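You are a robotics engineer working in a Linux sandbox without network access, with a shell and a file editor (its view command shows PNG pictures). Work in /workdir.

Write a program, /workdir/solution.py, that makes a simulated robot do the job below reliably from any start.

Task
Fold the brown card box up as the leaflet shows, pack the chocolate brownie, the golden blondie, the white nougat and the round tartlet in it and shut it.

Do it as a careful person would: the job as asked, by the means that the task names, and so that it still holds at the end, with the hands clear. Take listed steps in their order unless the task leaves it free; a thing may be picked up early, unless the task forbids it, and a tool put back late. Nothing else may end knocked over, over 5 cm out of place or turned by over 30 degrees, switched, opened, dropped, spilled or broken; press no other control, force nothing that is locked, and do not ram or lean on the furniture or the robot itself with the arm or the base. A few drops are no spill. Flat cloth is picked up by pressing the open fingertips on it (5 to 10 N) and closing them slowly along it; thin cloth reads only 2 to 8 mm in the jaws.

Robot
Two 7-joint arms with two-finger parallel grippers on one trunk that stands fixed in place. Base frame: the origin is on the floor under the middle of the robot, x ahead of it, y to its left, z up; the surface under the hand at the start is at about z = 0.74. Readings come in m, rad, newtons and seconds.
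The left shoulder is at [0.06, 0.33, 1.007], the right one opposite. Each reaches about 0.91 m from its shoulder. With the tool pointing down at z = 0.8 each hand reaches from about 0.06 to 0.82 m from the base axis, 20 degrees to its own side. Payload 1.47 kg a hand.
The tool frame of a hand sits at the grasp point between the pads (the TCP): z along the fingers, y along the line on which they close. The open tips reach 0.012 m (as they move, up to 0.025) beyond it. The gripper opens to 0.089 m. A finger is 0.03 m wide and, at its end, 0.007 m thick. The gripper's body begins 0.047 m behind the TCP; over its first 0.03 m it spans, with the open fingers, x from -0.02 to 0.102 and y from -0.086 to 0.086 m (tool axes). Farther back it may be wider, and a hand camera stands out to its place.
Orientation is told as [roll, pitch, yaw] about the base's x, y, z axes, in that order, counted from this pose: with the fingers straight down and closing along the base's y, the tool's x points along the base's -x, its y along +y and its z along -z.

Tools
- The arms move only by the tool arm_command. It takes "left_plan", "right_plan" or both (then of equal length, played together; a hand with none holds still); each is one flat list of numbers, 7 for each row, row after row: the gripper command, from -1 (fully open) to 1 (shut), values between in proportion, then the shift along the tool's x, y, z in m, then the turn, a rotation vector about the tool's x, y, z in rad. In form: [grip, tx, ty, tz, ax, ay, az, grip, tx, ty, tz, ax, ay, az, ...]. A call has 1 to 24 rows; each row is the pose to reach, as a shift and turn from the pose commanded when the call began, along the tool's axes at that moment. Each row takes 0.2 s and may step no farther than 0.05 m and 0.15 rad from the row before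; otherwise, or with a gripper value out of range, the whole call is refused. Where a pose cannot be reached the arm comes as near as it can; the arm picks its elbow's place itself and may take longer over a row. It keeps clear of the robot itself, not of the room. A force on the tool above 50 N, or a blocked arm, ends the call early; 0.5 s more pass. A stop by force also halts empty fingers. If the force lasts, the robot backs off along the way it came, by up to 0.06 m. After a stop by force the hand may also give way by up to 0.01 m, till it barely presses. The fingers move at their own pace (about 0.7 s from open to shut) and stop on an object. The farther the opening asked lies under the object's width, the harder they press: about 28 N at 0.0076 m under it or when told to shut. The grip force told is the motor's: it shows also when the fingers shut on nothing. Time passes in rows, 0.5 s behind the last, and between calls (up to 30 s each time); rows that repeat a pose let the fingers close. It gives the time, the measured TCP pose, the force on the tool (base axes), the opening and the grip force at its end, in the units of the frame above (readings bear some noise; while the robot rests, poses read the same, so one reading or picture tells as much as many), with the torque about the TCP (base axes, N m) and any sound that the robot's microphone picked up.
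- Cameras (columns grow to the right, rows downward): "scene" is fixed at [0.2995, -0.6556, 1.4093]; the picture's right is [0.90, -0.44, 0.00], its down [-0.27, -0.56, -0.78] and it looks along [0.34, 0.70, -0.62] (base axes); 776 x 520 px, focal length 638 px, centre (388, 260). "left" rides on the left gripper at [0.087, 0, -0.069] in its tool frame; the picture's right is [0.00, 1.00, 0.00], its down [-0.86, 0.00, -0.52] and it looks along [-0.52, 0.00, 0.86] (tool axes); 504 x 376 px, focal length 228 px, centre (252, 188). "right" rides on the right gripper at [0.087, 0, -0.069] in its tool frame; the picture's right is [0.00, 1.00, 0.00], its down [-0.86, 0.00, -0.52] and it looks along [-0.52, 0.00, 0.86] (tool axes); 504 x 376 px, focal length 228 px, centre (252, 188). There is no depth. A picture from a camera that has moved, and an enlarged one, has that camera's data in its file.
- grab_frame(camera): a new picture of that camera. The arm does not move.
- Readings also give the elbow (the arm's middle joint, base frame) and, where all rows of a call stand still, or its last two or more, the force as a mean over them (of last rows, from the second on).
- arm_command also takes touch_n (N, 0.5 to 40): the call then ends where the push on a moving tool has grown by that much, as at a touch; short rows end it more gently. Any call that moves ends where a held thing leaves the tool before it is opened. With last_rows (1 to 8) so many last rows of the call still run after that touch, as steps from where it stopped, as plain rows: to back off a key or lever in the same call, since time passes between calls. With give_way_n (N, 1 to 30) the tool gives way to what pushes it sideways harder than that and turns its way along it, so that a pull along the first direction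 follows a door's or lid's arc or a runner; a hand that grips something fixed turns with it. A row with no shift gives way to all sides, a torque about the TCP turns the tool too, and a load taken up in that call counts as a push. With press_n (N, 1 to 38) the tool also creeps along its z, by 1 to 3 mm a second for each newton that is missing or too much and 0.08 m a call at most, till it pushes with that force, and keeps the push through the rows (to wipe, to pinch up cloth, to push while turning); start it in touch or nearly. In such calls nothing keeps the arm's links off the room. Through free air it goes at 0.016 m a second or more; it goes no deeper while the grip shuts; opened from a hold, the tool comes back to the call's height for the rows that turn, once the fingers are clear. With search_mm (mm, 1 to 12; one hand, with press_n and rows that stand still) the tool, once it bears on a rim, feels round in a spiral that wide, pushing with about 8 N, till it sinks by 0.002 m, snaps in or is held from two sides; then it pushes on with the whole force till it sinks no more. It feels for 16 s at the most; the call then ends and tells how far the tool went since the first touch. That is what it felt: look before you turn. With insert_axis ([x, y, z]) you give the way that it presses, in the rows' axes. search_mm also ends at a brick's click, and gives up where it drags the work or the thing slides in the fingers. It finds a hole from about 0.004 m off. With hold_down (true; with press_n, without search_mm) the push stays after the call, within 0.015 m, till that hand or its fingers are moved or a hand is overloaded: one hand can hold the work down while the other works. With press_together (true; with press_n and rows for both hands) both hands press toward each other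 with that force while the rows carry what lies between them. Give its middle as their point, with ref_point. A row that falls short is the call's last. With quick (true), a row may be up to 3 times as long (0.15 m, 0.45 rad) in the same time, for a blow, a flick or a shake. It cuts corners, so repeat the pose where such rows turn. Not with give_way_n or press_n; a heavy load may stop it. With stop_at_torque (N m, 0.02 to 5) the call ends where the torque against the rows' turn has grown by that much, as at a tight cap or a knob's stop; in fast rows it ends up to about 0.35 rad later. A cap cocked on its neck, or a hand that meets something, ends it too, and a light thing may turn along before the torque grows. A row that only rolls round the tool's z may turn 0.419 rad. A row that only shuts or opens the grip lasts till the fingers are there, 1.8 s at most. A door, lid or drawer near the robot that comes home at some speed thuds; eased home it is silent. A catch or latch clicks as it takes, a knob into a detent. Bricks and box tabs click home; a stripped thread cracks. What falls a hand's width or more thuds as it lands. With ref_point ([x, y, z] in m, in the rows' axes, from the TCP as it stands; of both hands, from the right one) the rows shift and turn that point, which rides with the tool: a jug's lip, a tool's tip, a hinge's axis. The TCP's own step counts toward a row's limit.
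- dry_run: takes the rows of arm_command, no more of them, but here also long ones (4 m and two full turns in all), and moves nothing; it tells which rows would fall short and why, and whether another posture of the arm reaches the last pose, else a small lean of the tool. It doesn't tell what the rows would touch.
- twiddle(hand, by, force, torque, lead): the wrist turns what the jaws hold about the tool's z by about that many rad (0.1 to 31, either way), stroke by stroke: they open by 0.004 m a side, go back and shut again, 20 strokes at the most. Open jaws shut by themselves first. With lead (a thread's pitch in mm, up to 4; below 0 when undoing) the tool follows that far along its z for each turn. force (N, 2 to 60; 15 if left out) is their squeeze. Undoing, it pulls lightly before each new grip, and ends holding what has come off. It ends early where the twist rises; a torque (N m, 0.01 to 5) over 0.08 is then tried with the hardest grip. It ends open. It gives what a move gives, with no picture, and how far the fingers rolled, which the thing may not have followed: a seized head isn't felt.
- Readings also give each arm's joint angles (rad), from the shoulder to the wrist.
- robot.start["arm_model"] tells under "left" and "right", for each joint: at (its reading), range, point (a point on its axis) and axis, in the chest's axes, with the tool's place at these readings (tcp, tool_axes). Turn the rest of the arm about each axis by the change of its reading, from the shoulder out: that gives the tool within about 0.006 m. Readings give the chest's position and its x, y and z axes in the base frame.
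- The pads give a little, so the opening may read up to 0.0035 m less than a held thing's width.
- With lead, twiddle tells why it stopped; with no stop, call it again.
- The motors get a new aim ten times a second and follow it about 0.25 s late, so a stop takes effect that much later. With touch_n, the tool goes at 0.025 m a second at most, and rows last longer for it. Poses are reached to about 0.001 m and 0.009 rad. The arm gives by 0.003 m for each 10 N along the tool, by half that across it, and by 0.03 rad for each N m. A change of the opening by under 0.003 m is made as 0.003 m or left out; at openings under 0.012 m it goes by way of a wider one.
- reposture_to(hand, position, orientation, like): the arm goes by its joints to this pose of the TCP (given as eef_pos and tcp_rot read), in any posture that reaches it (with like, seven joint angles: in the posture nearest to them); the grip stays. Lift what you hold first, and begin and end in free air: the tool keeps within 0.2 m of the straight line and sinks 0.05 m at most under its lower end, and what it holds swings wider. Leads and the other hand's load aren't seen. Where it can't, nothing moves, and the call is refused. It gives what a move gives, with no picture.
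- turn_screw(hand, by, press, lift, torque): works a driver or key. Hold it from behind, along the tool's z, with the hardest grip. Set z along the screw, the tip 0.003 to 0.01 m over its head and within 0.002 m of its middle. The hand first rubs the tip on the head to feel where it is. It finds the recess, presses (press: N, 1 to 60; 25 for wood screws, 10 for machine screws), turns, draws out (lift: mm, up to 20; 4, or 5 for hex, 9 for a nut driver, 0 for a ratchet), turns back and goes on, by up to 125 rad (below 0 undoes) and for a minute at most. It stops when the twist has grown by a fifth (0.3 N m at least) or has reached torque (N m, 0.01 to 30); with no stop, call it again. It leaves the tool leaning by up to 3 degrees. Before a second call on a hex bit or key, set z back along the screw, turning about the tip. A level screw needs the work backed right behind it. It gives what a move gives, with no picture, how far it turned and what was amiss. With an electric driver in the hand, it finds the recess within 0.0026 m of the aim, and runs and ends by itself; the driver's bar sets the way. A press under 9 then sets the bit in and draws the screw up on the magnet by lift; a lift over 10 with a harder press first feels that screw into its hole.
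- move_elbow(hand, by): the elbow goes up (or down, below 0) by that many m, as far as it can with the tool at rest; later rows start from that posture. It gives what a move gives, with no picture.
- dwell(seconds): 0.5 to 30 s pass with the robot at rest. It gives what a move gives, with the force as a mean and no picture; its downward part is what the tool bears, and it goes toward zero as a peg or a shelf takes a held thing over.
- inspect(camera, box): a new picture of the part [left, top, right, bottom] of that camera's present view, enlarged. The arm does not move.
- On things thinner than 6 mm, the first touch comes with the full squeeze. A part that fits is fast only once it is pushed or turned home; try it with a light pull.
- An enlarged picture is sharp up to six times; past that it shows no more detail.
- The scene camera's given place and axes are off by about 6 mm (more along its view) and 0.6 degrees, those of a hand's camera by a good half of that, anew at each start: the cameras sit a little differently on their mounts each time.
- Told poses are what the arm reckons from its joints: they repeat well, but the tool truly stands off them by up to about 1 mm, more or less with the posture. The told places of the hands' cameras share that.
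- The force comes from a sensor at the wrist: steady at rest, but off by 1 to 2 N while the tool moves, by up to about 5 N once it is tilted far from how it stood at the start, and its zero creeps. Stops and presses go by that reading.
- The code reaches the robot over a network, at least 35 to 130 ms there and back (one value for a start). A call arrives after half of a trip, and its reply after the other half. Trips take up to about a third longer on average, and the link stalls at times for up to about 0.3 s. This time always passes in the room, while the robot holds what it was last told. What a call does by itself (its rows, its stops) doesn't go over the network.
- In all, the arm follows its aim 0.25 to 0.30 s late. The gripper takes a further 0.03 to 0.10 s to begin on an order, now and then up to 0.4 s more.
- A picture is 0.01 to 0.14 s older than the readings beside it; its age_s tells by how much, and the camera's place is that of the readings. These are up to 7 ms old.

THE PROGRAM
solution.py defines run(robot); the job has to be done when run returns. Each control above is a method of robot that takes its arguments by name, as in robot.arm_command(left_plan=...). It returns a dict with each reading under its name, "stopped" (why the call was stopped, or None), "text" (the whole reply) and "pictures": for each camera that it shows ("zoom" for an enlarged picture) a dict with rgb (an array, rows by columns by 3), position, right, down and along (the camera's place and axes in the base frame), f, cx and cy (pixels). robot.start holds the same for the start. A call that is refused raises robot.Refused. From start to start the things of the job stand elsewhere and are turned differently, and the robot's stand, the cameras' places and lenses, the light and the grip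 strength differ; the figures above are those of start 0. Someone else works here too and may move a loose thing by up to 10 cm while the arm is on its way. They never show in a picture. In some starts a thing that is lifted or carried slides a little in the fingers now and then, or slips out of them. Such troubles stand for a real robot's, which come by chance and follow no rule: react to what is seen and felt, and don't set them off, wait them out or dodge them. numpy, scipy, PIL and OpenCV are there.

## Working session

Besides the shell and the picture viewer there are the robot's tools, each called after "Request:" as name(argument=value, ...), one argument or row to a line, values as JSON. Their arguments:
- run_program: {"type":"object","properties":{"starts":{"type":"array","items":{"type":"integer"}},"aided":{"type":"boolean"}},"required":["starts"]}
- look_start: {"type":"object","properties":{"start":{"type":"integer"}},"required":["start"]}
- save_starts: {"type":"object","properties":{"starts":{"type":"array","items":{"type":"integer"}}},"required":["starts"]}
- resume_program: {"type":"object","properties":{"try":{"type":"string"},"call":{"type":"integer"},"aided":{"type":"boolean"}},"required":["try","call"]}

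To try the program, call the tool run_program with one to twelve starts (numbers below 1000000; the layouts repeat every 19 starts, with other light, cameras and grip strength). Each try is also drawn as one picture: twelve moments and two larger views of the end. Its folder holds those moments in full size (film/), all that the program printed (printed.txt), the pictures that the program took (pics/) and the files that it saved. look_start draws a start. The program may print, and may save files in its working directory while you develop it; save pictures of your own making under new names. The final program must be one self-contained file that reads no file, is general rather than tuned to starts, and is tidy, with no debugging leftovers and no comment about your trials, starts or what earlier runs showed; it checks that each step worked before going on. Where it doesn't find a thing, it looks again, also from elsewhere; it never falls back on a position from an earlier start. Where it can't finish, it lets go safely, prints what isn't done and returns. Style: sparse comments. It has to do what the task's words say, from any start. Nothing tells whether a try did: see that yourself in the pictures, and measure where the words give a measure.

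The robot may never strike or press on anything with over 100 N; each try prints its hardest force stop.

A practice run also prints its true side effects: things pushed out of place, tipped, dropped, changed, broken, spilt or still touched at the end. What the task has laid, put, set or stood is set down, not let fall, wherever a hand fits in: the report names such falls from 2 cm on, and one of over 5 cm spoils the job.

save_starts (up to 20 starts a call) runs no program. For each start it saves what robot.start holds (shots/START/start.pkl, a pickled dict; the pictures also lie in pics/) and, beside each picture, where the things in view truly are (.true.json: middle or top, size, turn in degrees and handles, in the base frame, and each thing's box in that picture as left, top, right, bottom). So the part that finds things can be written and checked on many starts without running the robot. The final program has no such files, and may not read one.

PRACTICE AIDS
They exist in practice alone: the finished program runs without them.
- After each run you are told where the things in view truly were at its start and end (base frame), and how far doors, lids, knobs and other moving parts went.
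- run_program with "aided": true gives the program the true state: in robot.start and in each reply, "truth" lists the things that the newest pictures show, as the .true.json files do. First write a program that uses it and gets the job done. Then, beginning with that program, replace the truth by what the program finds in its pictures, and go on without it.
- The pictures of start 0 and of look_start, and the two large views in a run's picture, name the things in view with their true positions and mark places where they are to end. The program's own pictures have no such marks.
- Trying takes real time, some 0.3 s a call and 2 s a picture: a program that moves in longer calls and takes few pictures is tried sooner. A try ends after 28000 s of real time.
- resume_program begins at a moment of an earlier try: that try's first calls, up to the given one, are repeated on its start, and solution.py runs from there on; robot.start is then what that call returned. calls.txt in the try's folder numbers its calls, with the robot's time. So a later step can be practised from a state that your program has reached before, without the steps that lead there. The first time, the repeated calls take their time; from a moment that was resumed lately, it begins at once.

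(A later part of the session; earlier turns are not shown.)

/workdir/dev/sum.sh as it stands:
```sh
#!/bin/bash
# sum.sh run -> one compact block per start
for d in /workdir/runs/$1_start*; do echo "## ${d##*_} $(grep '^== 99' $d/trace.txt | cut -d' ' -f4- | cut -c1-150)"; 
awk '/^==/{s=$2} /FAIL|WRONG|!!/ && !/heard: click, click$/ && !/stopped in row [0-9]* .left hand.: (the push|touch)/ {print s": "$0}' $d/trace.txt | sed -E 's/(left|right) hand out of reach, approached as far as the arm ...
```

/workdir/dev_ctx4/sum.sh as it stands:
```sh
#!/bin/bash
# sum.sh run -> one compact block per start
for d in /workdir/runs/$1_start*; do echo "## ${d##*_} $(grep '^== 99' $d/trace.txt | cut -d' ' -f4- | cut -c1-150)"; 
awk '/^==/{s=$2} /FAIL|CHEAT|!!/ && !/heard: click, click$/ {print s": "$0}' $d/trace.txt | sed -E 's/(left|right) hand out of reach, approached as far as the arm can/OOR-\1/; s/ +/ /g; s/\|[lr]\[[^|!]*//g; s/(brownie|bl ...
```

Request:
run_program(
  starts=[1,2,4,6,9,10,12,16],
  aided=true,
)

```text
start 1: the program ran to its end; ended at 734 s after 405 calls; force stops 0; side effects: none; picture: runs/052_start1/film.png
truly, at the start (base frame, m): brown card box middle [0.587, -0.208, 0.741], turned 154.0 degrees; chocolate brownie middle [0.429, 0.156, 0.76], turned -23.0 degrees; brown card box inside top [0.586, -0.209, 0.743], turned 154.0 degrees; golden blondie middle [0.509, 0.116, 0.76], turned -33.0 degrees; white nougat middle [0.47, 0.237, 0.76], turned -30.0 degrees; round tartlet middle [0.55, 0.196, 0.76], turned -27.0 degrees; brown card box right back ear middle [0.446, -0.248, 0.741], turned to 0.0 degrees (shut 90.0, open 0.0); brown card box right side middle [0.489, -0.16, 0.741], turned to 0.0 degrees (shut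 90.0, open 0.0); brown card box right lid wing middle [0.412, -0.34, 0.741], turned to 0.0 degrees (shut 90.0, open 0.0); brown card box back wall middle [0.543, -0.297, 0.741], turned to -0.0 degrees (shut 90.0, open 0.0); brown card box right front ear middle [0.534, -0.068, 0.741], turned to -0.0 degrees (shut 90.0, open 0.0); brown card box lid middle [0.502, -0.381, 0.741], turned to 0.0 degrees (shut 90.0, open 0.0); square board middle [0.49, 0.176, 0.745], turned -27.0 degrees; brown card box front wall middle [0.631, -0.119, 0.741], turned to -0.0 degrees (shut 90.0, open 0.0); brown card box wall top middle [0.642, -0.096, 0.741], turned to -0.0 degrees (shut 90.0, open 0.0); brown card box lid flap middle [0.462, -0.462, 0.741], turned to 0.0 degrees (shut 90.0, open 0.0)
truly, at the end (base frame, m): brown card box inside top [0.47, -0.183, 0.743], turned -94.0 degrees; square board middle [0.49, 0.176, 0.745], turned -27.0 degrees; brown card box right side middle [0.462, -0.269, 0.764], turned to 89.6 degrees (shut 90.0, open 0.0); brown card box right lid wing middle [0.465, -0.265, 0.766], turned to 87.6 degrees (shut 90.0, open 0.0); brown card box wall top middle [0.395, -0.177, 0.787], turned to 75.0 degrees (shut 90.0, open 0.0); brown card box lid middle [0.473, -0.183, 0.783], turned to 92.6 degrees (shut 90.0, open 0.0); brown card box inner wall middle [0.399, -0.177, 0.766], turned to 103.7 degrees (shut 90.0, open 0.0); brown card box front wall middle [0.392, -0.177, 0.764], turned to 89.6 degrees (shut 90.0, open 0.0); brown card box lid flap middle [0.402, -0.178, 0.762], turned to 87.7 degrees (shut 90.0, open 0.0); brown card box left side middle [0.475, -0.096, 0.764], turned to 89.6 degrees (shut 90.0, open 0.0); brown card box back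 wall middle [0.545, -0.188, 0.764], turned to 90.1 degrees (shut 90.0, open 0.0); brown card box left lid wing middle [0.477, -0.1, 0.766], turned to 87.6 degrees (shut 90.0, open 0.0)
truly, parts that move: brown card box right back ear turns from 90 (shut) to 0 (open) degrees: 0 at the start, -15.8 to 161.1 on the way, 94.6 at the end; brown card box right side turns from 90 (shut) to 0 (open) degrees: 0 at the start, 0 to 141.7 on the way, 89.6 at the end; brown card box right lid wing turns from 90 (shut) to 0 (open) degrees: 0 at the start, 0 to 94.7 on the way, 87.6 at the end; brown card box back wall turns from 90 (shut) to 0 (open) degrees: -0 at the start, -2.1 to 90.7 on the way, 90.1 at the end; brown card box right front ear turns from 90 (shut) to 0 (open) degrees: -0 at the start, -15.9 to 148.2 on the way, 89.6 at the end; brown card box lid turns from 90 (shut) to 0 (open) degrees: 0 at the start, -1.5 to 92.6 on the way, 92.6 at the end; brown card box front wall turns from 90 (shut) to 0 (open) degrees: -0 at the start, -0.1 to 92.2 on the way, 89.6 at the end; brown card box wall top turns from 90 (shut) to 0 (open) degrees: -0 at the start, -0 to 80.3 on the way, 75 at the end
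t=734 bw=91 fw=90 iw=104 lbe=94 lfe=90 llw=88 ls=90 lid=93 lf=88 rbe=95 rfe=90 rlw=88 rs=90 wt=75 [33, 36, 13] [-35, 33, 13] [35, -25, 13] [-35, -26, 13]

start 2: the program ran to its end; ended at 732 s after 408 calls; force stops 0; side effects: none; picture: runs/052_start2/film.png
truly, at the start (base frame, m): brown card box middle [0.539, -0.055, 0.741], turned -86.0 degrees; chocolate brownie middle [0.549, 0.183, 0.76], turned 7.0 degrees; brown card box inside top [0.541, -0.055, 0.743], turned -86.0 degrees; golden blondie middle [0.639, 0.188, 0.76], turned -3.0 degrees; white nougat middle [0.544, 0.273, 0.76], turned 0.0 degrees; round tartlet middle [0.633, 0.278, 0.76], turned 3.0 degrees; brown card box inner wall middle [0.389, -0.064, 0.741], turned to -0.0 degrees (shut 90.0, open 0.0); brown card box wall top middle [0.414, -0.063, 0.741], turned to -0.0 degrees (shut 90.0, open 0.0); brown card box front wall middle [0.44, -0.061, 0.741], turned to -0.0 degrees (shut 90.0, open 0.0); brown card box right front ear middle [0.445, -0.17, 0.741], turned to -0.0 degrees (shut 90.0, open 0.0); brown card box left front ear middle [0.431, 0.048, 0.741], turned to -0.0 degrees (shut 90.0, open 0.0); square board middle [0.591, 0.231, 0.745], turned 3.0 degrees; brown card box right side middle [0.546, -0.164, 0.741], turned to 0.0 degrees (shut 90.0, open 0.0); brown card box left side middle [0.533, 0.054, 0.741], turned to 0.0 degrees (shut 90.0, open 0.0); brown card box back wall middle [0.638, -0.049, 0.741], turned to -0.0 degrees (shut 90.0, open 0.0); brown card box right back ear middle [0.645, -0.158, 0.741], turned to 0.0 degrees (shut 90.0, open 0.0)
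truly, at the end (base frame, m): brown card box middle [0.463, -0.185, 0.741], turned -95.0 degrees; brown card box right lid wing middle [0.459, -0.268, 0.788], turned to 87.2 degrees (shut 90.0, open 0.0); brown card box left lid wing middle [0.473, -0.103, 0.788], turned to 87.2 degrees (shut 90.0, open 0.0); brown card box lid flap middle [0.399, -0.18, 0.804], turned to 87.9 degrees (shut 90.0, open 0.0); brown card box right side middle [0.455, -0.272, 0.764], turned to 89.2 degrees (shut 90.0, open 0.0); brown card box wall top middle [0.389, -0.179, 0.787], turned to 90.3 degrees (shut 90.0, open 0.0); brown card box lid middle [0.473, -0.186, 0.804], turned to 80.1 degrees (shut 90.0, open 0.0); brown card box left side middle [0.47, -0.099, 0.764], turned to 89.2 degrees (shut 90.0, open 0.0); brown card box inner wall middle [0.393, -0.18, 0.764], turned to 88.8 degrees (shut 90.0, open 0.0); brown card box front wall middle [0.386, -0.179, 0.764], turned to 89.3 degrees (shut 90.0, open 0.0); brown card box back wall middle [0.541, -0.192, 0.764], turned to 85.7 degrees (shut 90.0, open 0.0); square board middle [0.591, 0.231, 0.745], turned 3.0 degrees
truly, parts that move: brown card box inner wall turns from 90 (shut) to 0 (open) degrees: -0 at the start, -0 to 124.5 on the way, 88.8 at the end; brown card box wall top turns from 90 (shut) to 0 (open) degrees: -0 at the start, -0 to 91.3 on the way, 90.3 at the end; brown card box front wall turns from 90 (shut) to 0 (open) degrees: -0 at the start, -0.1 to 92.3 on the way, 89.3 at the end; brown card box right front ear turns from 90 (shut) to 0 (open) degrees: -0 at the start, -10.6 to 148.2 on the way, 89.6 at the end; brown card box left front ear turns from 90 (shut) to 0 (open) degrees: -0 at the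 start, -7.7 to 148.5 on the way, 89.6 at the end; brown card box right side turns from 90 (shut) to 0 (open) degrees: 0 at the start, 0 to 139.5 on the way, 89.2 at the end; brown card box left side turns from 90 (shut) to 0 (open) degrees: 0 at the start, 0 to 138.1 on the way, 89.2 at the end; brown card box back wall turns from 90 (shut) to 0 (open) degrees: -0 at the start, -2.1 to 90.7 on the way, 85.7 at the end
Not done: pressing the lid down (it does not hold) and what follows it.
t=732 bw=89 fw=89 iw=89 lbe=89 lfe=90 llw=87 ls=89 lid=80 lf=88 rbe=95 rfe=90 rlw=87 rs=89 wt=90 [34, 38, 13] [-35, 39, 13] [33, -20, 13] [-36, -22, 13]

start 4: the program ran to its end; ended at 720 s after 397 calls; force stops 0; side effects: none; picture: runs/052_start4/film.png
truly, at the start (base frame, m): brown card box middle [0.55, -0.148, 0.741], turned -176.0 degrees; chocolate brownie middle [0.402, 0.298, 0.76], turned -36.0 degrees; brown card box inside top [0.55, -0.15, 0.743], turned -176.0 degrees; golden blondie middle [0.47, 0.24, 0.76], turned -46.0 degrees; white nougat middle [0.459, 0.367, 0.76], turned -43.0 degrees; round tartlet middle [0.528, 0.309, 0.76], turned -40.0 degrees; brown card box right side middle [0.441, -0.155, 0.741], turned to 0.0 degrees (shut 90.0, open 0.0); brown card box right front ear middle [0.435, -0.054, 0.741], turned to -0.0 degrees (shut 90.0, open 0.0); brown card box front wall middle [0.544, -0.049, 0.741], turned to -0.0 degrees (shut 90.0, open 0.0); brown card box wall top middle [0.542, -0.023, 0.741], turned to -0.0 degrees (shut 90.0, open 0.0); brown card box right back ear middle [0.447, -0.254, 0.741], turned to 0.0 degrees (shut 90.0, open 0.0); brown card box inner wall middle [0.54, 0.002, 0.741], turned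 to 0.0 degrees (shut 90.0, open 0.0); square board middle [0.465, 0.304, 0.745], turned -40.0 degrees; brown card box back wall middle [0.556, -0.247, 0.741], turned to -0.0 degrees (shut 90.0, open 0.0); brown card box left side middle [0.659, -0.141, 0.741], turned to 0.0 degrees (shut 90.0, open 0.0); brown card box left front ear middle [0.652, -0.04, 0.741], turned to -0.0 degrees (shut 90.0, open 0.0)
truly, at the end (base frame, m): brown card box inside top [0.471, -0.186, 0.743], turned -96.0 degrees; square board middle [0.465, 0.304, 0.745], turned -40.0 degrees; brown card box right side middle [0.461, -0.272, 0.764], turned to 89.6 degrees (shut 90.0, open 0.0); brown card box right lid wing middle [0.464, -0.268, 0.766], turned to 87.6 degrees (shut 90.0, open 0.0); brown card box lid middle [0.474, -0.186, 0.783], turned to 92.3 degrees (shut 90.0, open 0.0); brown card box wall top middle [0.397, -0.179, 0.787], turned to 74.4 degrees (shut 90.0, open 0.0); brown card box inner wall middle [0.4, -0.179, 0.766], turned to 104.3 degrees (shut 90.0, open 0.0); brown card box front wall middle [0.393, -0.178, 0.764], turned to 89.6 degrees (shut 90.0, open 0.0); brown card box lid flap middle [0.404, -0.179, 0.762], turned to 88.1 degrees (shut 90.0, open 0.0); brown card box back wall middle [0.546, -0.193, 0.764], turned to 90.4 degrees (shut 90.0, open 0.0); brown card box left side middle [0.478, -0.1, 0.764], turned to 89.5 degrees (shut 90.0, open 0.0); brown card box left lid wing middle [0.481, -0.104, 0.766], turned to 87.6 degrees (shut 90.0, open 0.0); yellow prep bowl middle [0.646, -0.763, 0.764], turned 90.0 degrees
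truly, parts that move: brown card box right side turns from 90 (shut) to 0 (open) degrees: 0 at the start, 0 to 142.5 on the way, 89.6 at the end; brown card box right front ear turns from 90 (shut) to 0 (open) degrees: -0 at the start, -18.1 to 149.1 on the way, 89.6 at the end; brown card box front wall turns from 90 (shut) to 0 (open) degrees: -0 at the start, -0.1 to 91.8 on the way, 89.6 at the end; brown card box wall top turns from 90 (shut) to 0 (open) degrees: -0 at the start, -0.1 to 79.6 on the way, 74.4 at the end; brown card box right back ear turns from 90 (shut) to 0 (open) degrees: 0 at the start, -18 to 160.1 on the way, 94 at the end; brown card box inner wall turns from 90 (shut) to 0 (open) degrees: 0 at the start, 0 to 123.8 on the way, 104.3 at the end; brown card box back wall turns from 90 (shut) to 0 (open) degrees: -0 at the start, -2.1 to 90.6 on the way, 90.4 at the end; brown card box left side turns from 90 (shut) to 0 (open) degrees: 0 at the start, 0 to 139.3 on the way, 89.5 at the end
t=720 bw=90 fw=90 iw=104 lbe=92 lfe=90 llw=88 ls=90 lid=92 lf=88 rbe=94 rfe=90 rlw=88 rs=90 wt=74 [36, 33, 13] [-33, 33, 13] [36, -23, 13] [-33, -30, 13]

start 6: the program ran to its end; ended at 74 s after 46 calls; force stops 1, the hardest at 50 N; side effects: none; picture: runs/052_start6/film.png
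truly, at the start (base frame, m): brown card box middle [0.559, -0.205, 0.741], turned 149.0 degrees; chocolate brownie middle [0.738, 0.231, 0.76], turned 142.0 degrees; brown card box inside top [0.558, -0.206, 0.743], turned 149.0 degrees; golden blondie middle [0.672, 0.292, 0.76], turned 132.0 degrees; white nougat middle [0.678, 0.165, 0.76], turned 135.0 degrees; round tartlet middle [0.611, 0.225, 0.76], turned 138.0 degrees; square board middle [0.675, 0.228, 0.745], turned 138.0 degrees; brown card box right side middle [0.465, -0.149, 0.741], turned to 0.0 degrees (shut 90.0, open 0.0); brown card box right back ear middle [0.415, -0.233, 0.741], turned to 0.0 degrees (shut 90.0, open 0.0); brown card box right front ear middle [0.518, -0.061, 0.741], turned to -0.0 degrees (shut 90.0, open 0.0); brown card box back wall middle [0.508, -0.29, 0.741], turned to -0.0 degrees (shut 90.0, open 0.0); brown card box front wall middle [0.61, -0.12, 0.741], turned to -0.0 degrees (shut 90.0, open 0.0); brown card box right lid wing middle [0.373, -0.322, 0.741], turned to 0.0 degrees (shut 90.0, open 0.0); brown card box wall top middle [0.623, -0.097, 0.741], turned to -0.0 degrees (shut 90.0, open 0.0); brown card box inner wall middle [0.637, -0.076, 0.741], turned to 0.0 degrees (shut 90.0, open 0.0); brown card box lid middle [0.46, -0.371, 0.741], turned to -0.0 degrees (shut 90.0, open 0.0)
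truly, at the end (base frame, m): brown card box middle [0.516, -0.153, 0.742], turned -125.0 degrees; chocolate brownie middle [0.738, 0.231, 0.76], turned 142.0 degrees; brown card box inside top [0.518, -0.154, 0.743], turned -125.0 degrees; golden blondie middle [0.672, 0.292, 0.76], turned 132.0 degrees; white nougat middle [0.678, 0.165, 0.76], turned 135.0 degrees; round tartlet middle [0.611, 0.225, 0.76], turned 138.0 degrees; brown card box left front ear middle [0.496, -0.006, 0.742], turned to 0.0 degrees (shut 90.0, open 0.0); brown card box left lid wing middle [0.734, -0.186, 0.742], turned to 0.0 degrees (shut 90.0, open 0.0); brown card box lid flap middle [0.747, -0.317, 0.742], turned to -0.0 degrees (shut 90.0, open 0.0); brown card box lid middle [0.674, -0.265, 0.742], turned to 0.0 degrees (shut 90.0, open 0.0); brown card box wall top middle [0.414, -0.081, 0.742], turned to -0.0 degrees (shut 90.0, open 0.0); brown card box front wall middle [0.435, -0.096, 0.742], turned to 0.0 degrees (shut 90.0, open 0.0); brown card box inner wall middle [0.394, -0.066, 0.742], turned to 0.0 degrees (shut 90.0, open 0.0); brown card box left side middle [0.58, -0.064, 0.742], turned to 0.0 degrees (shut 90.0, open 0.0); brown card box left back ear middle [0.66, -0.122, 0.742], turned to 0.0 degrees (shut 90.0, open 0.0); brown card box back wall middle [0.598, -0.211, 0.742], turned to -0.0 degrees (shut 90.0, open 0.0)
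truly, parts that move: brown card box right side turns from 90 (shut) to 0 (open) degrees: 0 at the start, 0 to 0 on the way, 0 at the end; brown card box right back ear turns from 90 (shut) to 0 (open) degrees: 0 at the start, 0 to 0 on the way, 0 at the end; brown card box right front ear turns from 90 (shut) to 0 (open) degrees: -0 at the start, -0 to -0 on the way, 0 at the end; brown card box back wall turns from 90 (shut) to 0 (open) degrees: -0 at the start, -0 to -0 on the way, -0 at the end; brown card box front wall turns from 90 (shut) to 0 (open) degrees: -0 at the start, -0 to -0 on the way, 0 at the end; brown card box right lid wing turns from 90 (shut) to 0 (open) degrees: 0 at the start, 0 to 0 on the way, 0 at the end; brown card box wall top turns from 90 (shut) to 0 (open) degrees: -0 at the start, -0 to -0 on the way, -0 at the end; brown card box inner wall turns from 90 (shut) to 0 (open) degrees: 0 at the start, 0 to 0 on the way, 0 at the end
Not done: laying the blank out (a hand has run into something) and what follows it.
t=74  [-299, -413, 20] [-236, -477, 20] [-236, -350, 20] [-172, -413, 20]

start 9: the program ran to its end; ended at 643 s after 354 calls; force stops 0; side effects: none; picture: runs/052_start9/film.png
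truly, at the start (base frame, m): brown card box middle [0.422, -0.155, 0.741], turned 172.0 degrees; chocolate brownie middle [0.443, 0.319, 0.76], turned -129.0 degrees; brown card box inside top [0.421, -0.157, 0.743], turned 172.0 degrees; golden blondie middle [0.381, 0.253, 0.76], turned -139.0 degrees; white nougat middle [0.508, 0.257, 0.76], turned -136.0 degrees; round tartlet middle [0.447, 0.191, 0.76], turned -133.0 degrees; brown card box front wall middle [0.435, -0.057, 0.741], turned to -0.0 degrees (shut 90.0, open 0.0); brown card box wall top middle [0.438, -0.031, 0.741], turned to -0.0 degrees (shut 90.0, open 0.0); brown card box inner wall middle [0.442, -0.006, 0.741], turned to 0.0 degrees (shut 90.0, open 0.0); brown card box left front ear middle [0.543, -0.069, 0.741], turned to -0.0 degrees (shut 90.0, open 0.0); square board middle [0.445, 0.255, 0.745], turned -133.0 degrees; brown card box left side middle [0.53, -0.17, 0.741], turned to 0.0 degrees (shut 90.0, open 0.0); brown card box right front ear middle [0.327, -0.04, 0.741], turned to -0.0 degrees (shut 90.0, open 0.0); brown card box right side middle [0.313, -0.141, 0.741], turned to 0.0 degrees (shut 90.0, open 0.0); brown card box back wall middle [0.408, -0.254, 0.741], turned to -0.0 degrees (shut 90.0, open 0.0); brown card box left back ear middle [0.516, -0.268, 0.741], turned to 0.0 degrees (shut 90.0, open 0.0)
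truly, at the end (base frame, m): brown card box middle [0.458, -0.185, 0.741], turned -95.0 degrees; chocolate brownie middle [0.485, -0.223, 0.753], turned -96.0 degrees; brown card box inside top [0.459, -0.185, 0.743], turned -95.0 degrees; golden blondie middle [0.495, -0.155, 0.753], turned -95.0 degrees; white nougat middle [0.426, -0.217, 0.753], turned -95.0 degrees; round tartlet middle [0.434, -0.15, 0.753], turned -124.0 degrees; brown card box wall top middle [0.385, -0.179, 0.787], turned to 74.8 degrees (shut 90.0, open 0.0); brown card box front wall middle [0.381, -0.178, 0.764], turned to 89.6 degrees (shut 90.0, open 0.0); brown card box inner wall middle [0.388, -0.179, 0.766], turned to 103.9 degrees (shut 90.0, open 0.0); brown card box lid flap middle [0.673, -0.204, 0.878], turned to 70.0 degrees (shut 90.0, open 0.0); brown card box right lid wing middle [0.61, -0.291, 0.828], turned to 54.2 degrees (shut 90.0, open 0.0); brown card box right side middle [0.45, -0.272, 0.764], turned to 88.7 degrees (shut 90.0, open 0.0); brown card box left side middle [0.465, -0.098, 0.764], turned to 88.7 degrees (shut 90.0, open 0.0); brown card box lid middle [0.624, -0.2, 0.815], turned to 0.1 degrees (shut 90.0, open 0.0); brown card box right back ear middle [0.523, -0.253, 0.764], turned to 94.9 degrees (shut 90.0, open 0.0); brown card box left back ear middle [0.534, -0.13, 0.764], turned to 94.9 degrees (shut 90.0, open 0.0)
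truly, parts that move: brown card box front wall turns from 90 (shut) to 0 (open) degrees: -0 at the start, -0.1 to 91.8 on the way, 89.6 at the end; brown card box wall top turns from 90 (shut) to 0 (open) degrees: -0 at the start, -0 to 79.8 on the way, 74.8 at the end; brown card box inner wall turns from 90 (shut) to 0 (open) degrees: 0 at the start, 0 to 123.8 on the way, 103.9 at the end; brown card box left front ear turns from 90 (shut) to 0 (open) degrees: -0 at the start, -13.2 to 149.4 on the way, 89.6 at the end; brown card box left side turns from 90 (shut) to 0 (open) degrees: 0 at the start, 0 to 140.7 on the way, 88.7 at the end; brown card box right front ear turns from 90 (shut) to 0 (open) degrees: -0 at the start, -18.6 to 149.2 on the way, 89.6 at the end; brown card box right side turns from 90 (shut) to 0 (open) degrees: 0 at the start, 0 to 142.7 on the way, 88.7 at the end; brown card box back wall turns from 90 (shut) to 0 (open) degrees: -0 at the start, -2.1 to 47.1 on the way, 39.3 at the end
Not done: guiding the wings in (an arm does not reach) and what follows it.
t=643 bw=39 fw=90 iw=104 lbe=95 lfe=90 llw=54 ls=89 lf=70 rbe=95 rfe=90 rlw=54 rs=89 wt=75 [34, 29, 13] [-35, 33, 13] [33, -30, 13] [-34, -28, 13]

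start 10: the program ran to its end; ended at 376 s after 209 calls; force stops 0; side effects: none; picture: runs/052_start10/film.png
truly, at the start (base frame, m): brown card box middle [0.623, -0.272, 0.741], turned -155.0 degrees; chocolate brownie middle [0.675, 0.223, 0.76], turned 173.0 degrees; brown card box inside top [0.624, -0.273, 0.743], turned -155.0 degrees; golden blondie middle [0.587, 0.24, 0.76], turned 163.0 degrees; white nougat middle [0.659, 0.135, 0.76], turned 166.0 degrees; round tartlet middle [0.57, 0.151, 0.76], turned 169.0 degrees; square board middle [0.623, 0.187, 0.745], turned 169.0 degrees; brown card box right front ear middle [0.482, -0.225, 0.741], turned to -0.0 degrees (shut 90.0, open 0.0); brown card box inner wall middle [0.56, -0.135, 0.741], turned to 0.0 degrees (shut 90.0, open 0.0); brown card box wall top middle [0.571, -0.158, 0.741], turned to -0.0 degrees (shut 90.0, open 0.0); brown card box front wall middle [0.582, -0.181, 0.741], turned to -0.0 degrees (shut 90.0, open 0.0); brown card box right side middle [0.524, -0.317, 0.741], turned to 0.0 degrees (shut 90.0, open 0.0); brown card box left front ear middle [0.68, -0.134, 0.741], turned to -0.0 degrees (shut 90.0, open 0.0); brown card box right back ear middle [0.566, -0.407, 0.741], turned to 0.0 degrees (shut 90.0, open 0.0); brown card box left side middle [0.722, -0.226, 0.741], turned to 0.0 degrees (shut 90.0, open 0.0); brown card box back wall middle [0.665, -0.362, 0.741], turned to -0.0 degrees (shut 90.0, open 0.0)
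truly, at the end (base frame, m): brown card box middle [0.564, -0.131, 0.742], turned -97.0 degrees; chocolate brownie middle [0.675, 0.223, 0.76], turned 173.0 degrees; brown card box inside top [0.565, -0.131, 0.743], turned -97.0 degrees; golden blondie middle [0.587, 0.24, 0.76], turned 163.0 degrees; white nougat middle [0.659, 0.135, 0.76], turned 166.0 degrees; round tartlet middle [0.57, 0.151, 0.76], turned 169.0 degrees; brown card box right side middle [0.553, -0.22, 0.764], turned to 82.0 degrees (shut 90.0, open 0.0); brown card box left side middle [0.575, -0.042, 0.764], turned to 81.4 degrees (shut 90.0, open 0.0); brown card box left front ear middle [0.496, -0.061, 0.768], turned to 85.8 degrees (shut 90.0, open 0.0); brown card box right front ear middle [0.483, -0.183, 0.768], turned to 88.1 degrees (shut 90.0, open 0.0); brown card box right back ear middle [0.626, -0.204, 0.767], turned to 96.1 degrees (shut 90.0, open 0.0); brown card box left back ear middle [0.642, -0.075, 0.767], turned to 95.2 degrees (shut 90.0, open 0.0); brown card box front wall middle [0.465, -0.119, 0.742], turned to 0.0 degrees (shut 90.0, open 0.0); brown card box wall top middle [0.44, -0.116, 0.742], turned to -0.0 degrees (shut 90.0, open 0.0); brown card box inner wall middle [0.414, -0.113, 0.742], turned to -0.0 degrees (shut 90.0, open 0.0); brown card box back wall middle [0.662, -0.143, 0.742], turned to -0.0 degrees (shut 90.0, open 0.0)
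truly, parts that move: brown card box right front ear turns from 90 (shut) to 0 (open) degrees: -0 at the start, -11 to 149.7 on the way, 88.1 at the end; brown card box inner wall turns from 90 (shut) to 0 (open) degrees: 0 at the start, 0 to 0 on the way, -0 at the end; brown card box wall top turns from 90 (shut) to 0 (open) degrees: -0 at the start, -0 to -0 on the way, -0 at the end; brown card box front wall turns from 90 (shut) to 0 (open) degrees: -0 at the start, -0 to -0 on the way, 0 at the end; brown card box right side turns from 90 (shut) to 0 (open) degrees: 0 at the start, 0 to 139.7 on the way, 82 at the end; brown card box left front ear turns from 90 (shut) to 0 (open) degrees: -0 at the start, -9 to 147.9 on the way, 85.8 at the end; brown card box right back ear turns from 90 (shut) to 0 (open) degrees: 0 at the start, -11 to 163.1 on the way, 96.1 at the end; brown card box left side turns from 90 (shut) to 0 (open) degrees: 0 at the start, 0 to 138.8 on the way, 81.4 at the end
Not done: folding the right ears in (it does not hold) and what follows it.
t=376 lbe=95 lfe=86 ls=81 rbe=96 rfe=88 rs=82 [-365, 67, 20] [-371, -22, 20] [-276, 62, 20] [-281, -28, 20]

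start 12: the program ran to its end; ended at 700 s after 390 calls; force stops 0; side effects: none; picture: runs/052_start12/film.png
truly, at the start (base frame, m): brown card box middle [0.554, -0.183, 0.741], turned -101.0 degrees; chocolate brownie middle [0.554, 0.062, 0.76], turned -14.0 degrees; brown card box inside top [0.556, -0.184, 0.743], turned -101.0 degrees; golden blondie middle [0.64, 0.035, 0.76], turned -24.0 degrees; white nougat middle [0.582, 0.148, 0.76], turned -21.0 degrees; round tartlet middle [0.668, 0.12, 0.76], turned -18.0 degrees; brown card box wall top middle [0.431, -0.16, 0.741], turned to -0.0 degrees (shut 90.0, open 0.0); brown card box front wall middle [0.456, -0.165, 0.741], turned to -0.0 degrees (shut 90.0, open 0.0); brown card box inner wall middle [0.406, -0.155, 0.741], turned to 0.0 degrees (shut 90.0, open 0.0); brown card box right front ear middle [0.433, -0.271, 0.741], turned to -0.0 degrees (shut 90.0, open 0.0); brown card box left front ear middle [0.475, -0.057, 0.741], turned to -0.0 degrees (shut 90.0, open 0.0); brown card box right side middle [0.533, -0.291, 0.741], turned to 0.0 degrees (shut 90.0, open 0.0); brown card box left side middle [0.575, -0.076, 0.741], turned to 0.0 degrees (shut 90.0, open 0.0); brown card box back wall middle [0.651, -0.202, 0.741], turned to -0.0 degrees (shut 90.0, open 0.0); brown card box right back ear middle [0.63, -0.309, 0.741], turned to 0.0 degrees (shut 90.0, open 0.0); brown card box left back ear middle [0.671, -0.095, 0.741], turned to 0.0 degrees (shut 90.0, open 0.0)
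truly, at the end (base frame, m): brown card box inside top [0.464, -0.182, 0.743], turned -94.0 degrees; brown card box right side middle [0.456, -0.269, 0.764], turned to 89.6 degrees (shut 90.0, open 0.0); brown card box right lid wing middle [0.459, -0.265, 0.766], turned to 87.6 degrees (shut 90.0, open 0.0); square board middle [0.611, 0.092, 0.745], turned -18.0 degrees; brown card box lid middle [0.467, -0.183, 0.783], turned to 92.4 degrees (shut 90.0, open 0.0); brown card box wall top middle [0.389, -0.177, 0.788], turned to 74.0 degrees (shut 90.0, open 0.0); brown card box inner wall middle [0.392, -0.177, 0.766], turned to 104.7 degrees (shut 90.0, open 0.0); brown card box front wall middle [0.385, -0.177, 0.764], turned to 89.6 degrees (shut 90.0, open 0.0); brown card box lid flap middle [0.396, -0.178, 0.762], turned to 87.9 degrees (shut 90.0, open 0.0); brown card box left side middle [0.468, -0.096, 0.764], turned to 89.6 degrees (shut 90.0, open 0.0); brown card box back wall middle [0.538, -0.188, 0.764], turned to 90.3 degrees (shut 90.0, open 0.0); brown card box left lid wing middle [0.47, -0.1, 0.766], turned to 87.6 degrees (shut 90.0, open 0.0)
truly, parts that move: brown card box wall top turns from 90 (shut) to 0 (open) degrees: -0 at the start, -0 to 80.3 on the way, 74 at the end; brown card box front wall turns from 90 (shut) to 0 (open) degrees: -0 at the start, -0.1 to 92.4 on the way, 89.6 at the end; brown card box inner wall turns from 90 (shut) to 0 (open) degrees: 0 at the start, 0 to 123.4 on the way, 104.7 at the end; brown card box right front ear turns from 90 (shut) to 0 (open) degrees: -0 at the start, -16.6 to 147.7 on the way, 89.6 at the end; brown card box left front ear turns from 90 (shut) to 0 (open) degrees: -0 at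 the start, -10 to 148.1 on the way, 89.6 at the end; brown card box right side turns from 90 (shut) to 0 (open) degrees: 0 at the start, 0 to 142 on the way, 89.6 at the end; brown card box left side turns from 90 (shut) to 0 (open) degrees: 0 at the start, 0 to 139.2 on the way, 89.6 at the end; brown card box back wall turns from 90 (shut) to 0 (open) degrees: -0 at the start, -1.2 to 90.6 on the way, 90.3 at the end
t=700 bw=91 fw=90 iw=105 lbe=93 lfe=90 llw=88 ls=90 lid=92 lf=88 rbe=95 rfe=90 rlw=88 rs=90 wt=74 [34, 37, 13] [-34, 34, 13] [33, -24, 13] [-35, -27, 13]

start 16: the program ran to its end; ended at 758 s after 404 calls; force stops 0; side effects: none; picture: runs/052_start16/film.png
truly, at the start (base frame, m): brown card box middle [0.436, -0.208, 0.741], turned -167.0 degrees; chocolate brownie middle [0.523, 0.054, 0.76], turned 86.0 degrees; brown card box inside top [0.437, -0.21, 0.743], turned -167.0 degrees; golden blondie middle [0.536, 0.143, 0.76], turned 76.0 degrees; white nougat middle [0.434, 0.067, 0.76], turned 79.0 degrees; round tartlet middle [0.447, 0.156, 0.76], turned 82.0 degrees; brown card box left side middle [0.543, -0.183, 0.741], turned to 0.0 degrees (shut 90.0, open 0.0); square board middle [0.485, 0.105, 0.745], turned 82.0 degrees; brown card box back wall middle [0.459, -0.305, 0.741], turned to -0.0 degrees (shut 90.0, open 0.0); brown card box front wall middle [0.413, -0.112, 0.741], turned to -0.0 degrees (shut 90.0, open 0.0); brown card box left back ear middle [0.565, -0.279, 0.741], turned to 0.0 degrees (shut 90.0, open 0.0); brown card box left front ear middle [0.519, -0.084, 0.741], turned to -0.0 degrees (shut 90.0, open 0.0); brown card box wall top middle [0.407, -0.087, 0.741], turned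 to -0.0 degrees (shut 90.0, open 0.0); brown card box right side middle [0.33, -0.234, 0.741], turned to 0.0 degrees (shut 90.0, open 0.0); brown card box inner wall middle [0.401, -0.062, 0.741], turned to 0.0 degrees (shut 90.0, open 0.0); brown card box right back ear middle [0.353, -0.33, 0.741], turned to 0.0 degrees (shut 90.0, open 0.0)
truly, at the end (base frame, m): brown card box inside top [0.454, -0.183, 0.743], turned -94.0 degrees; square board middle [0.485, 0.105, 0.745], turned 82.0 degrees; brown card box right side middle [0.446, -0.269, 0.764], turned to 89.7 degrees (shut 90.0, open 0.0); brown card box right lid wing middle [0.449, -0.265, 0.766], turned to 87.6 degrees (shut 90.0, open 0.0); brown card box lid middle [0.456, -0.183, 0.783], turned to 92.1 degrees (shut 90.0, open 0.0); brown card box wall top middle [0.379, -0.178, 0.787], turned to 74.1 degrees (shut 90.0, open 0.0); brown card box inner wall middle [0.382, -0.178, 0.766], turned to 104.6 degrees (shut 90.0, open 0.0); brown card box lid flap middle [0.386, -0.178, 0.762], turned to 88.3 degrees (shut 90.0, open 0.0); brown card box front wall middle [0.375, -0.177, 0.764], turned to 89.6 degrees (shut 90.0, open 0.0); brown card box back wall middle [0.528, -0.188, 0.764], turned to 90.5 degrees (shut 90.0, open 0.0); brown card box left side middle [0.458, -0.096, 0.764], turned to 89.7 degrees (shut 90.0, open 0.0); brown card box left lid wing middle [0.46, -0.1, 0.766], turned to 87.6 degrees (shut 90.0, open 0.0)
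truly, parts that move: brown card box left side turns from 90 (shut) to 0 (open) degrees: 0 at the start, 0 to 138.7 on the way, 89.7 at the end; brown card box back wall turns from 90 (shut) to 0 (open) degrees: -0 at the start, -2.1 to 90.7 on the way, 90.5 at the end; brown card box front wall turns from 90 (shut) to 0 (open) degrees: -0 at the start, -0.1 to 92.1 on the way, 89.6 at the end; brown card box left back ear turns from 90 (shut) to 0 (open) degrees: 0 at the start, -8.9 to 162.1 on the way, 95.4 at the end; brown card box left front ear turns from 90 (shut) to 0 (open) degrees: -0 at the start, -8.9 to 147.9 on the way, 89.6 at the end; brown card box wall top turns from 90 (shut) to 0 (open) degrees: -0 at the start, -0 to 79.6 on the way, 74.1 at the end; brown card box right side turns from 90 (shut) to 0 (open) degrees: 0 at the start, 0 to 142.3 on the way, 89.7 at the end; brown card box inner wall turns from 90 (shut) to 0 (open) degrees: 0 at the start, 0 to 124.7 on the way, 104.6 at the end
t=758 bw=91 fw=90 iw=105 lbe=95 lfe=90 llw=88 ls=90 lid=92 lf=88 rbe=96 rfe=90 rlw=88 rs=90 wt=74 [35, 30, 13] [-34, 32, 13] [35, -30, 13] [-34, -35, 13]
```

```bash
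cd /workdir; dev/sum.sh 052 14 | cut -c1-170
```

```text
## start1 call 405 t=734 bw=91 fw=90 iw=104 lbe=94 lfe=90 llw=88 ls=90 lid=93 lf=88 rbe=95 rfe=90 rlw=88 rs=90 wt=75 [0.468, -0.182, 0.741] -94.0
5: 205 roll_front:931<front_wall:1234 iw=101 !! stopped in row 3 (left hand): the held thing left the tool; the commanded pose is now the 
7: 279 reach_round:1109<pack_bake:1121 !! stopped in row 7 (left hand): the force on the tool changed by as much as was asked; the c
8: 296 reach_round:1109<pack_bake:1121 !! stopped in row 8 (left hand): the force on the tool changed by as much as was asked; the c
9: 313 reach_round:1109<pack_bake:1121 !! stopped in row 7 (left hand): the force on the tool changed by as much as was asked; the c
10: 330 reach_round:1109<pack_bake:1121 !! stopped in row 7 (left hand): the force on the tool changed by as much as was asked; the c
11: 358 both:1179<wings_in:1183 llw=89 lid=38 rlw=90 !! stopped in row 11 (right hand): the held thing left the tool; the commanded pose is now th
12: 377 tuck_in:1212 lf=97 !! stopped in row 5 (left hand): the held thing left the tool; the commanded pose is now the 
## start10 call 209 t=376 lbe=95 lfe=86 ls=81 rbe=96 rfe=88 rs=82 [0.564, -0.131, 0.742] -97.0
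4: WRONG gauge right front ear 10 87
4: FAIL check
4: WRONG gauge right front ear 10 88
4: FAIL check
## start12 call 390 t=700 bw=91 fw=90 iw=105 lbe=93 lfe=90 llw=88 ls=90 lid=92 lf=88 rbe=95 rfe=90 rlw=88 rs=90 wt=74 [0.462, -0.182, 0.741] -94.0
3: 113 fold_ear:874<fold_ears:885 lbe=162 ls=86 !! stopped in row 14 (left hand): the held thing left the tool; the commanded pose is now the
7: 265 reach_round:1109<pack_bake:1121 !! stopped in row 7 (left hand): the force on the tool changed by as much as was asked; the c
8: 282 reach_round:1109<pack_bake:1121 !! stopped in row 6 (left hand): the force on the tool changed by as much as was asked; the c
9: 299 reach_round:1109<pack_bake:1121 !! stopped in row 5 (left hand): the force on the tool changed by as much as was asked; the c
10: 316 reach_round:1109<pack_bake:1121 !! stopped in row 6 (left hand): the force on the tool changed by as much as was asked; the c
11: 344 both:1179<wings_in:1183 llw=86 lid=37 rlw=91 !! stopped in row 11 (right hand): the held thing left the tool; the commanded pose is now th
12: 363 tuck_in:1212 lf=97 !! stopped in row 6 (left hand): the held thing left the tool; the commanded pose is now the 
## start16 call 404 t=758 bw=91 fw=90 iw=105 lbe=95 lfe=90 llw=88 ls=90 lid=92 lf=88 rbe=96 rfe=90 rlw=88 rs=90 wt=74 [0.452, -0.183, 0.741] -94.0
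7: 279 reach_round:1109<pack_bake:1121 !! stopped in row 8 (left hand): the force on the tool changed by as much as was asked; the c
8: 296 reach_round:1109<pack_bake:1121 !! stopped in row 8 (left hand): the force on the tool changed by as much as was asked; the c
9: 313 reach_round:1109<pack_bake:1121 !! stopped in row 8 (left hand): the force on the tool changed by as much as was asked; the c
10: 330 reach_round:1109<pack_bake:1121 !! stopped in row 7 (left hand): the force on the tool changed by as much as was asked; the c
12: 376 tuck_in:1212 lf=97 !! stopped in row 5 (left hand): the held thing left the tool; the commanded pose is now the 
13: WRONG locate 7 0.81
13: WRONG gauge lid 88 92
## start2 call 408 t=732 bw=89 fw=89 iw=89 lbe=89 lfe=90 llw=87 ls=89 lid=80 lf=88 rbe=95 rfe=90 rlw=87 rs=89 wt=90 [0.463, -0.185, 0.741] -95.0
5: 195 roll_front:931<front_wall:1234 iw=102 !! stopped in row 3 (left hand): the held thing left the tool; the commanded pose is now the 
7: 270 reach_round:1109<pack_bake:1121 !! stopped in row 6 (left hand): the force on the tool changed by as much as was asked; the c
7: 273 pack_bake:1122 !! stopped in row 7 (left hand): the held thing left the tool; the commanded pose is now the 
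8: 288 reach_round:1109<pack_bake:1121 !! stopped in row 7 (left hand): the force on the tool changed by as much as was asked; the c
9: 305 reach_round:1109<pack_bake:1121 !! stopped in row 7 (left hand): the force on the tool changed by as much as was asked; the c
10: 322 reach_round:1109<pack_bake:1121 !! stopped in row 7 (left hand): the force on the tool changed by as much as was asked; the c
11: 350 both:1179<wings_in:1183 llw=87 lid=38 rlw=86 !! stopped in row 12 (left hand): the held thing left the tool; the commanded pose is now the
12: 369 tuck_in:1212 bw=89 lf=92 !! stopped in row 5 (left hand): the held thing left the tool; the commanded pose is now the 
13: WRONG locate 2 0.37
13: WRONG gauge lid 75 80
13: FAIL check
13: WRONG locate 2 0.37
13: WRONG gauge lid 75 80
13: FAIL check
## start4 call 397 t=720 bw=90 fw=90 iw=104 lbe=92 lfe=90 llw=88 ls=90 lid=92 lf=88 rbe=94 rfe=90 rlw=88 rs=90 wt=74 [0.47, -0.186, 0.741] -96.0
7: 270 reach_round:1109<pack_bake:1121 !! stopped in row 6 (left hand): the force on the tool changed by as much as was asked; the c
8: 287 reach_round:1109<pack_bake:1121 !! stopped in row 7 (left hand): the force on the tool changed by as much as was asked; the c
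9: 306 reach_round:1109<pack_bake:1121 !! stopped in row 6 (left hand): the force on the tool changed by as much as was asked; the c
10: 323 reach_round:1109<pack_bake:1121 !! stopped in row 8 (left hand): the force on the tool changed by as much as was asked; the c
11: 351 both:1179<wings_in:1183 llw=85 lid=38 rlw=91 !! stopped in row 11 (left hand): the held thing left the tool; the commanded pose is now the
## start6 call 46 t=74  [0.516, -0.153, 0.742] -125.0
0: 43 drag:761<bring:770 !! stopped in row 7 (right hand): the force on the tool passed its limit at 50 N (the reading
0: FAIL a hand has run into something
## start9 call 354 t=643 bw=39 fw=90 iw=104 lbe=95 lfe=90 llw=54 ls=89 lf=70 rbe=95 rfe=90 rlw=54 rs=89 wt=75 [0.458, -0.185, 0.741] -95.0
5: 206 roll_front:931<front_wall:1234 iw=94 !! stopped in row 2 (left hand): the held thing left the tool; the commanded pose is now the 
7: 280 reach_round:1109<pack_bake:1121 !! stopped in row 7 (left hand): the force on the tool changed by as much as was asked; the c
8: 297 reach_round:1109<pack_bake:1121 !! stopped in row 7 (left hand): the force on the tool changed by as much as was asked; the c
8: 300 pack_bake:1122 !! stopped in row 7 (left hand): the held thing left the tool; the commanded pose is now the 
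8: 304 pack_bake:1127 !! stopped in row 11 (left hand): the force on the tool changed by as much as was asked; the 
9: 315 reach_round:1109<pack_bake:1121 !! stopped in row 8 (left hand): the force on the tool changed by as much as was asked; the c
10: 332 reach_round:1109<pack_bake:1121 !! stopped in row 6 (left hand): the force on the tool changed by as much as was asked; the c
10: 335 pack_bake:1122 !! stopped in row 7 (left hand): the held thing left the tool; the commanded pose is now the 
11: 351 approach:679<raise_lid:1161 !! OOR-right: row 7 (row 7: the arm would meet the other arm; short by 0.015 m and 0.035 rad)
11: FAIL an arm does not reach
11: 352 withdraw:235 !! OOR-left: row 4 (row 4: the arm would meet the other arm; short by 0.015 m and 0.0 rad)
11: 354 withdraw:236 !! OOR-left: row 1 (row 1: the arm would meet the other arm; short by 0.013 m and 0.0 rad)
```

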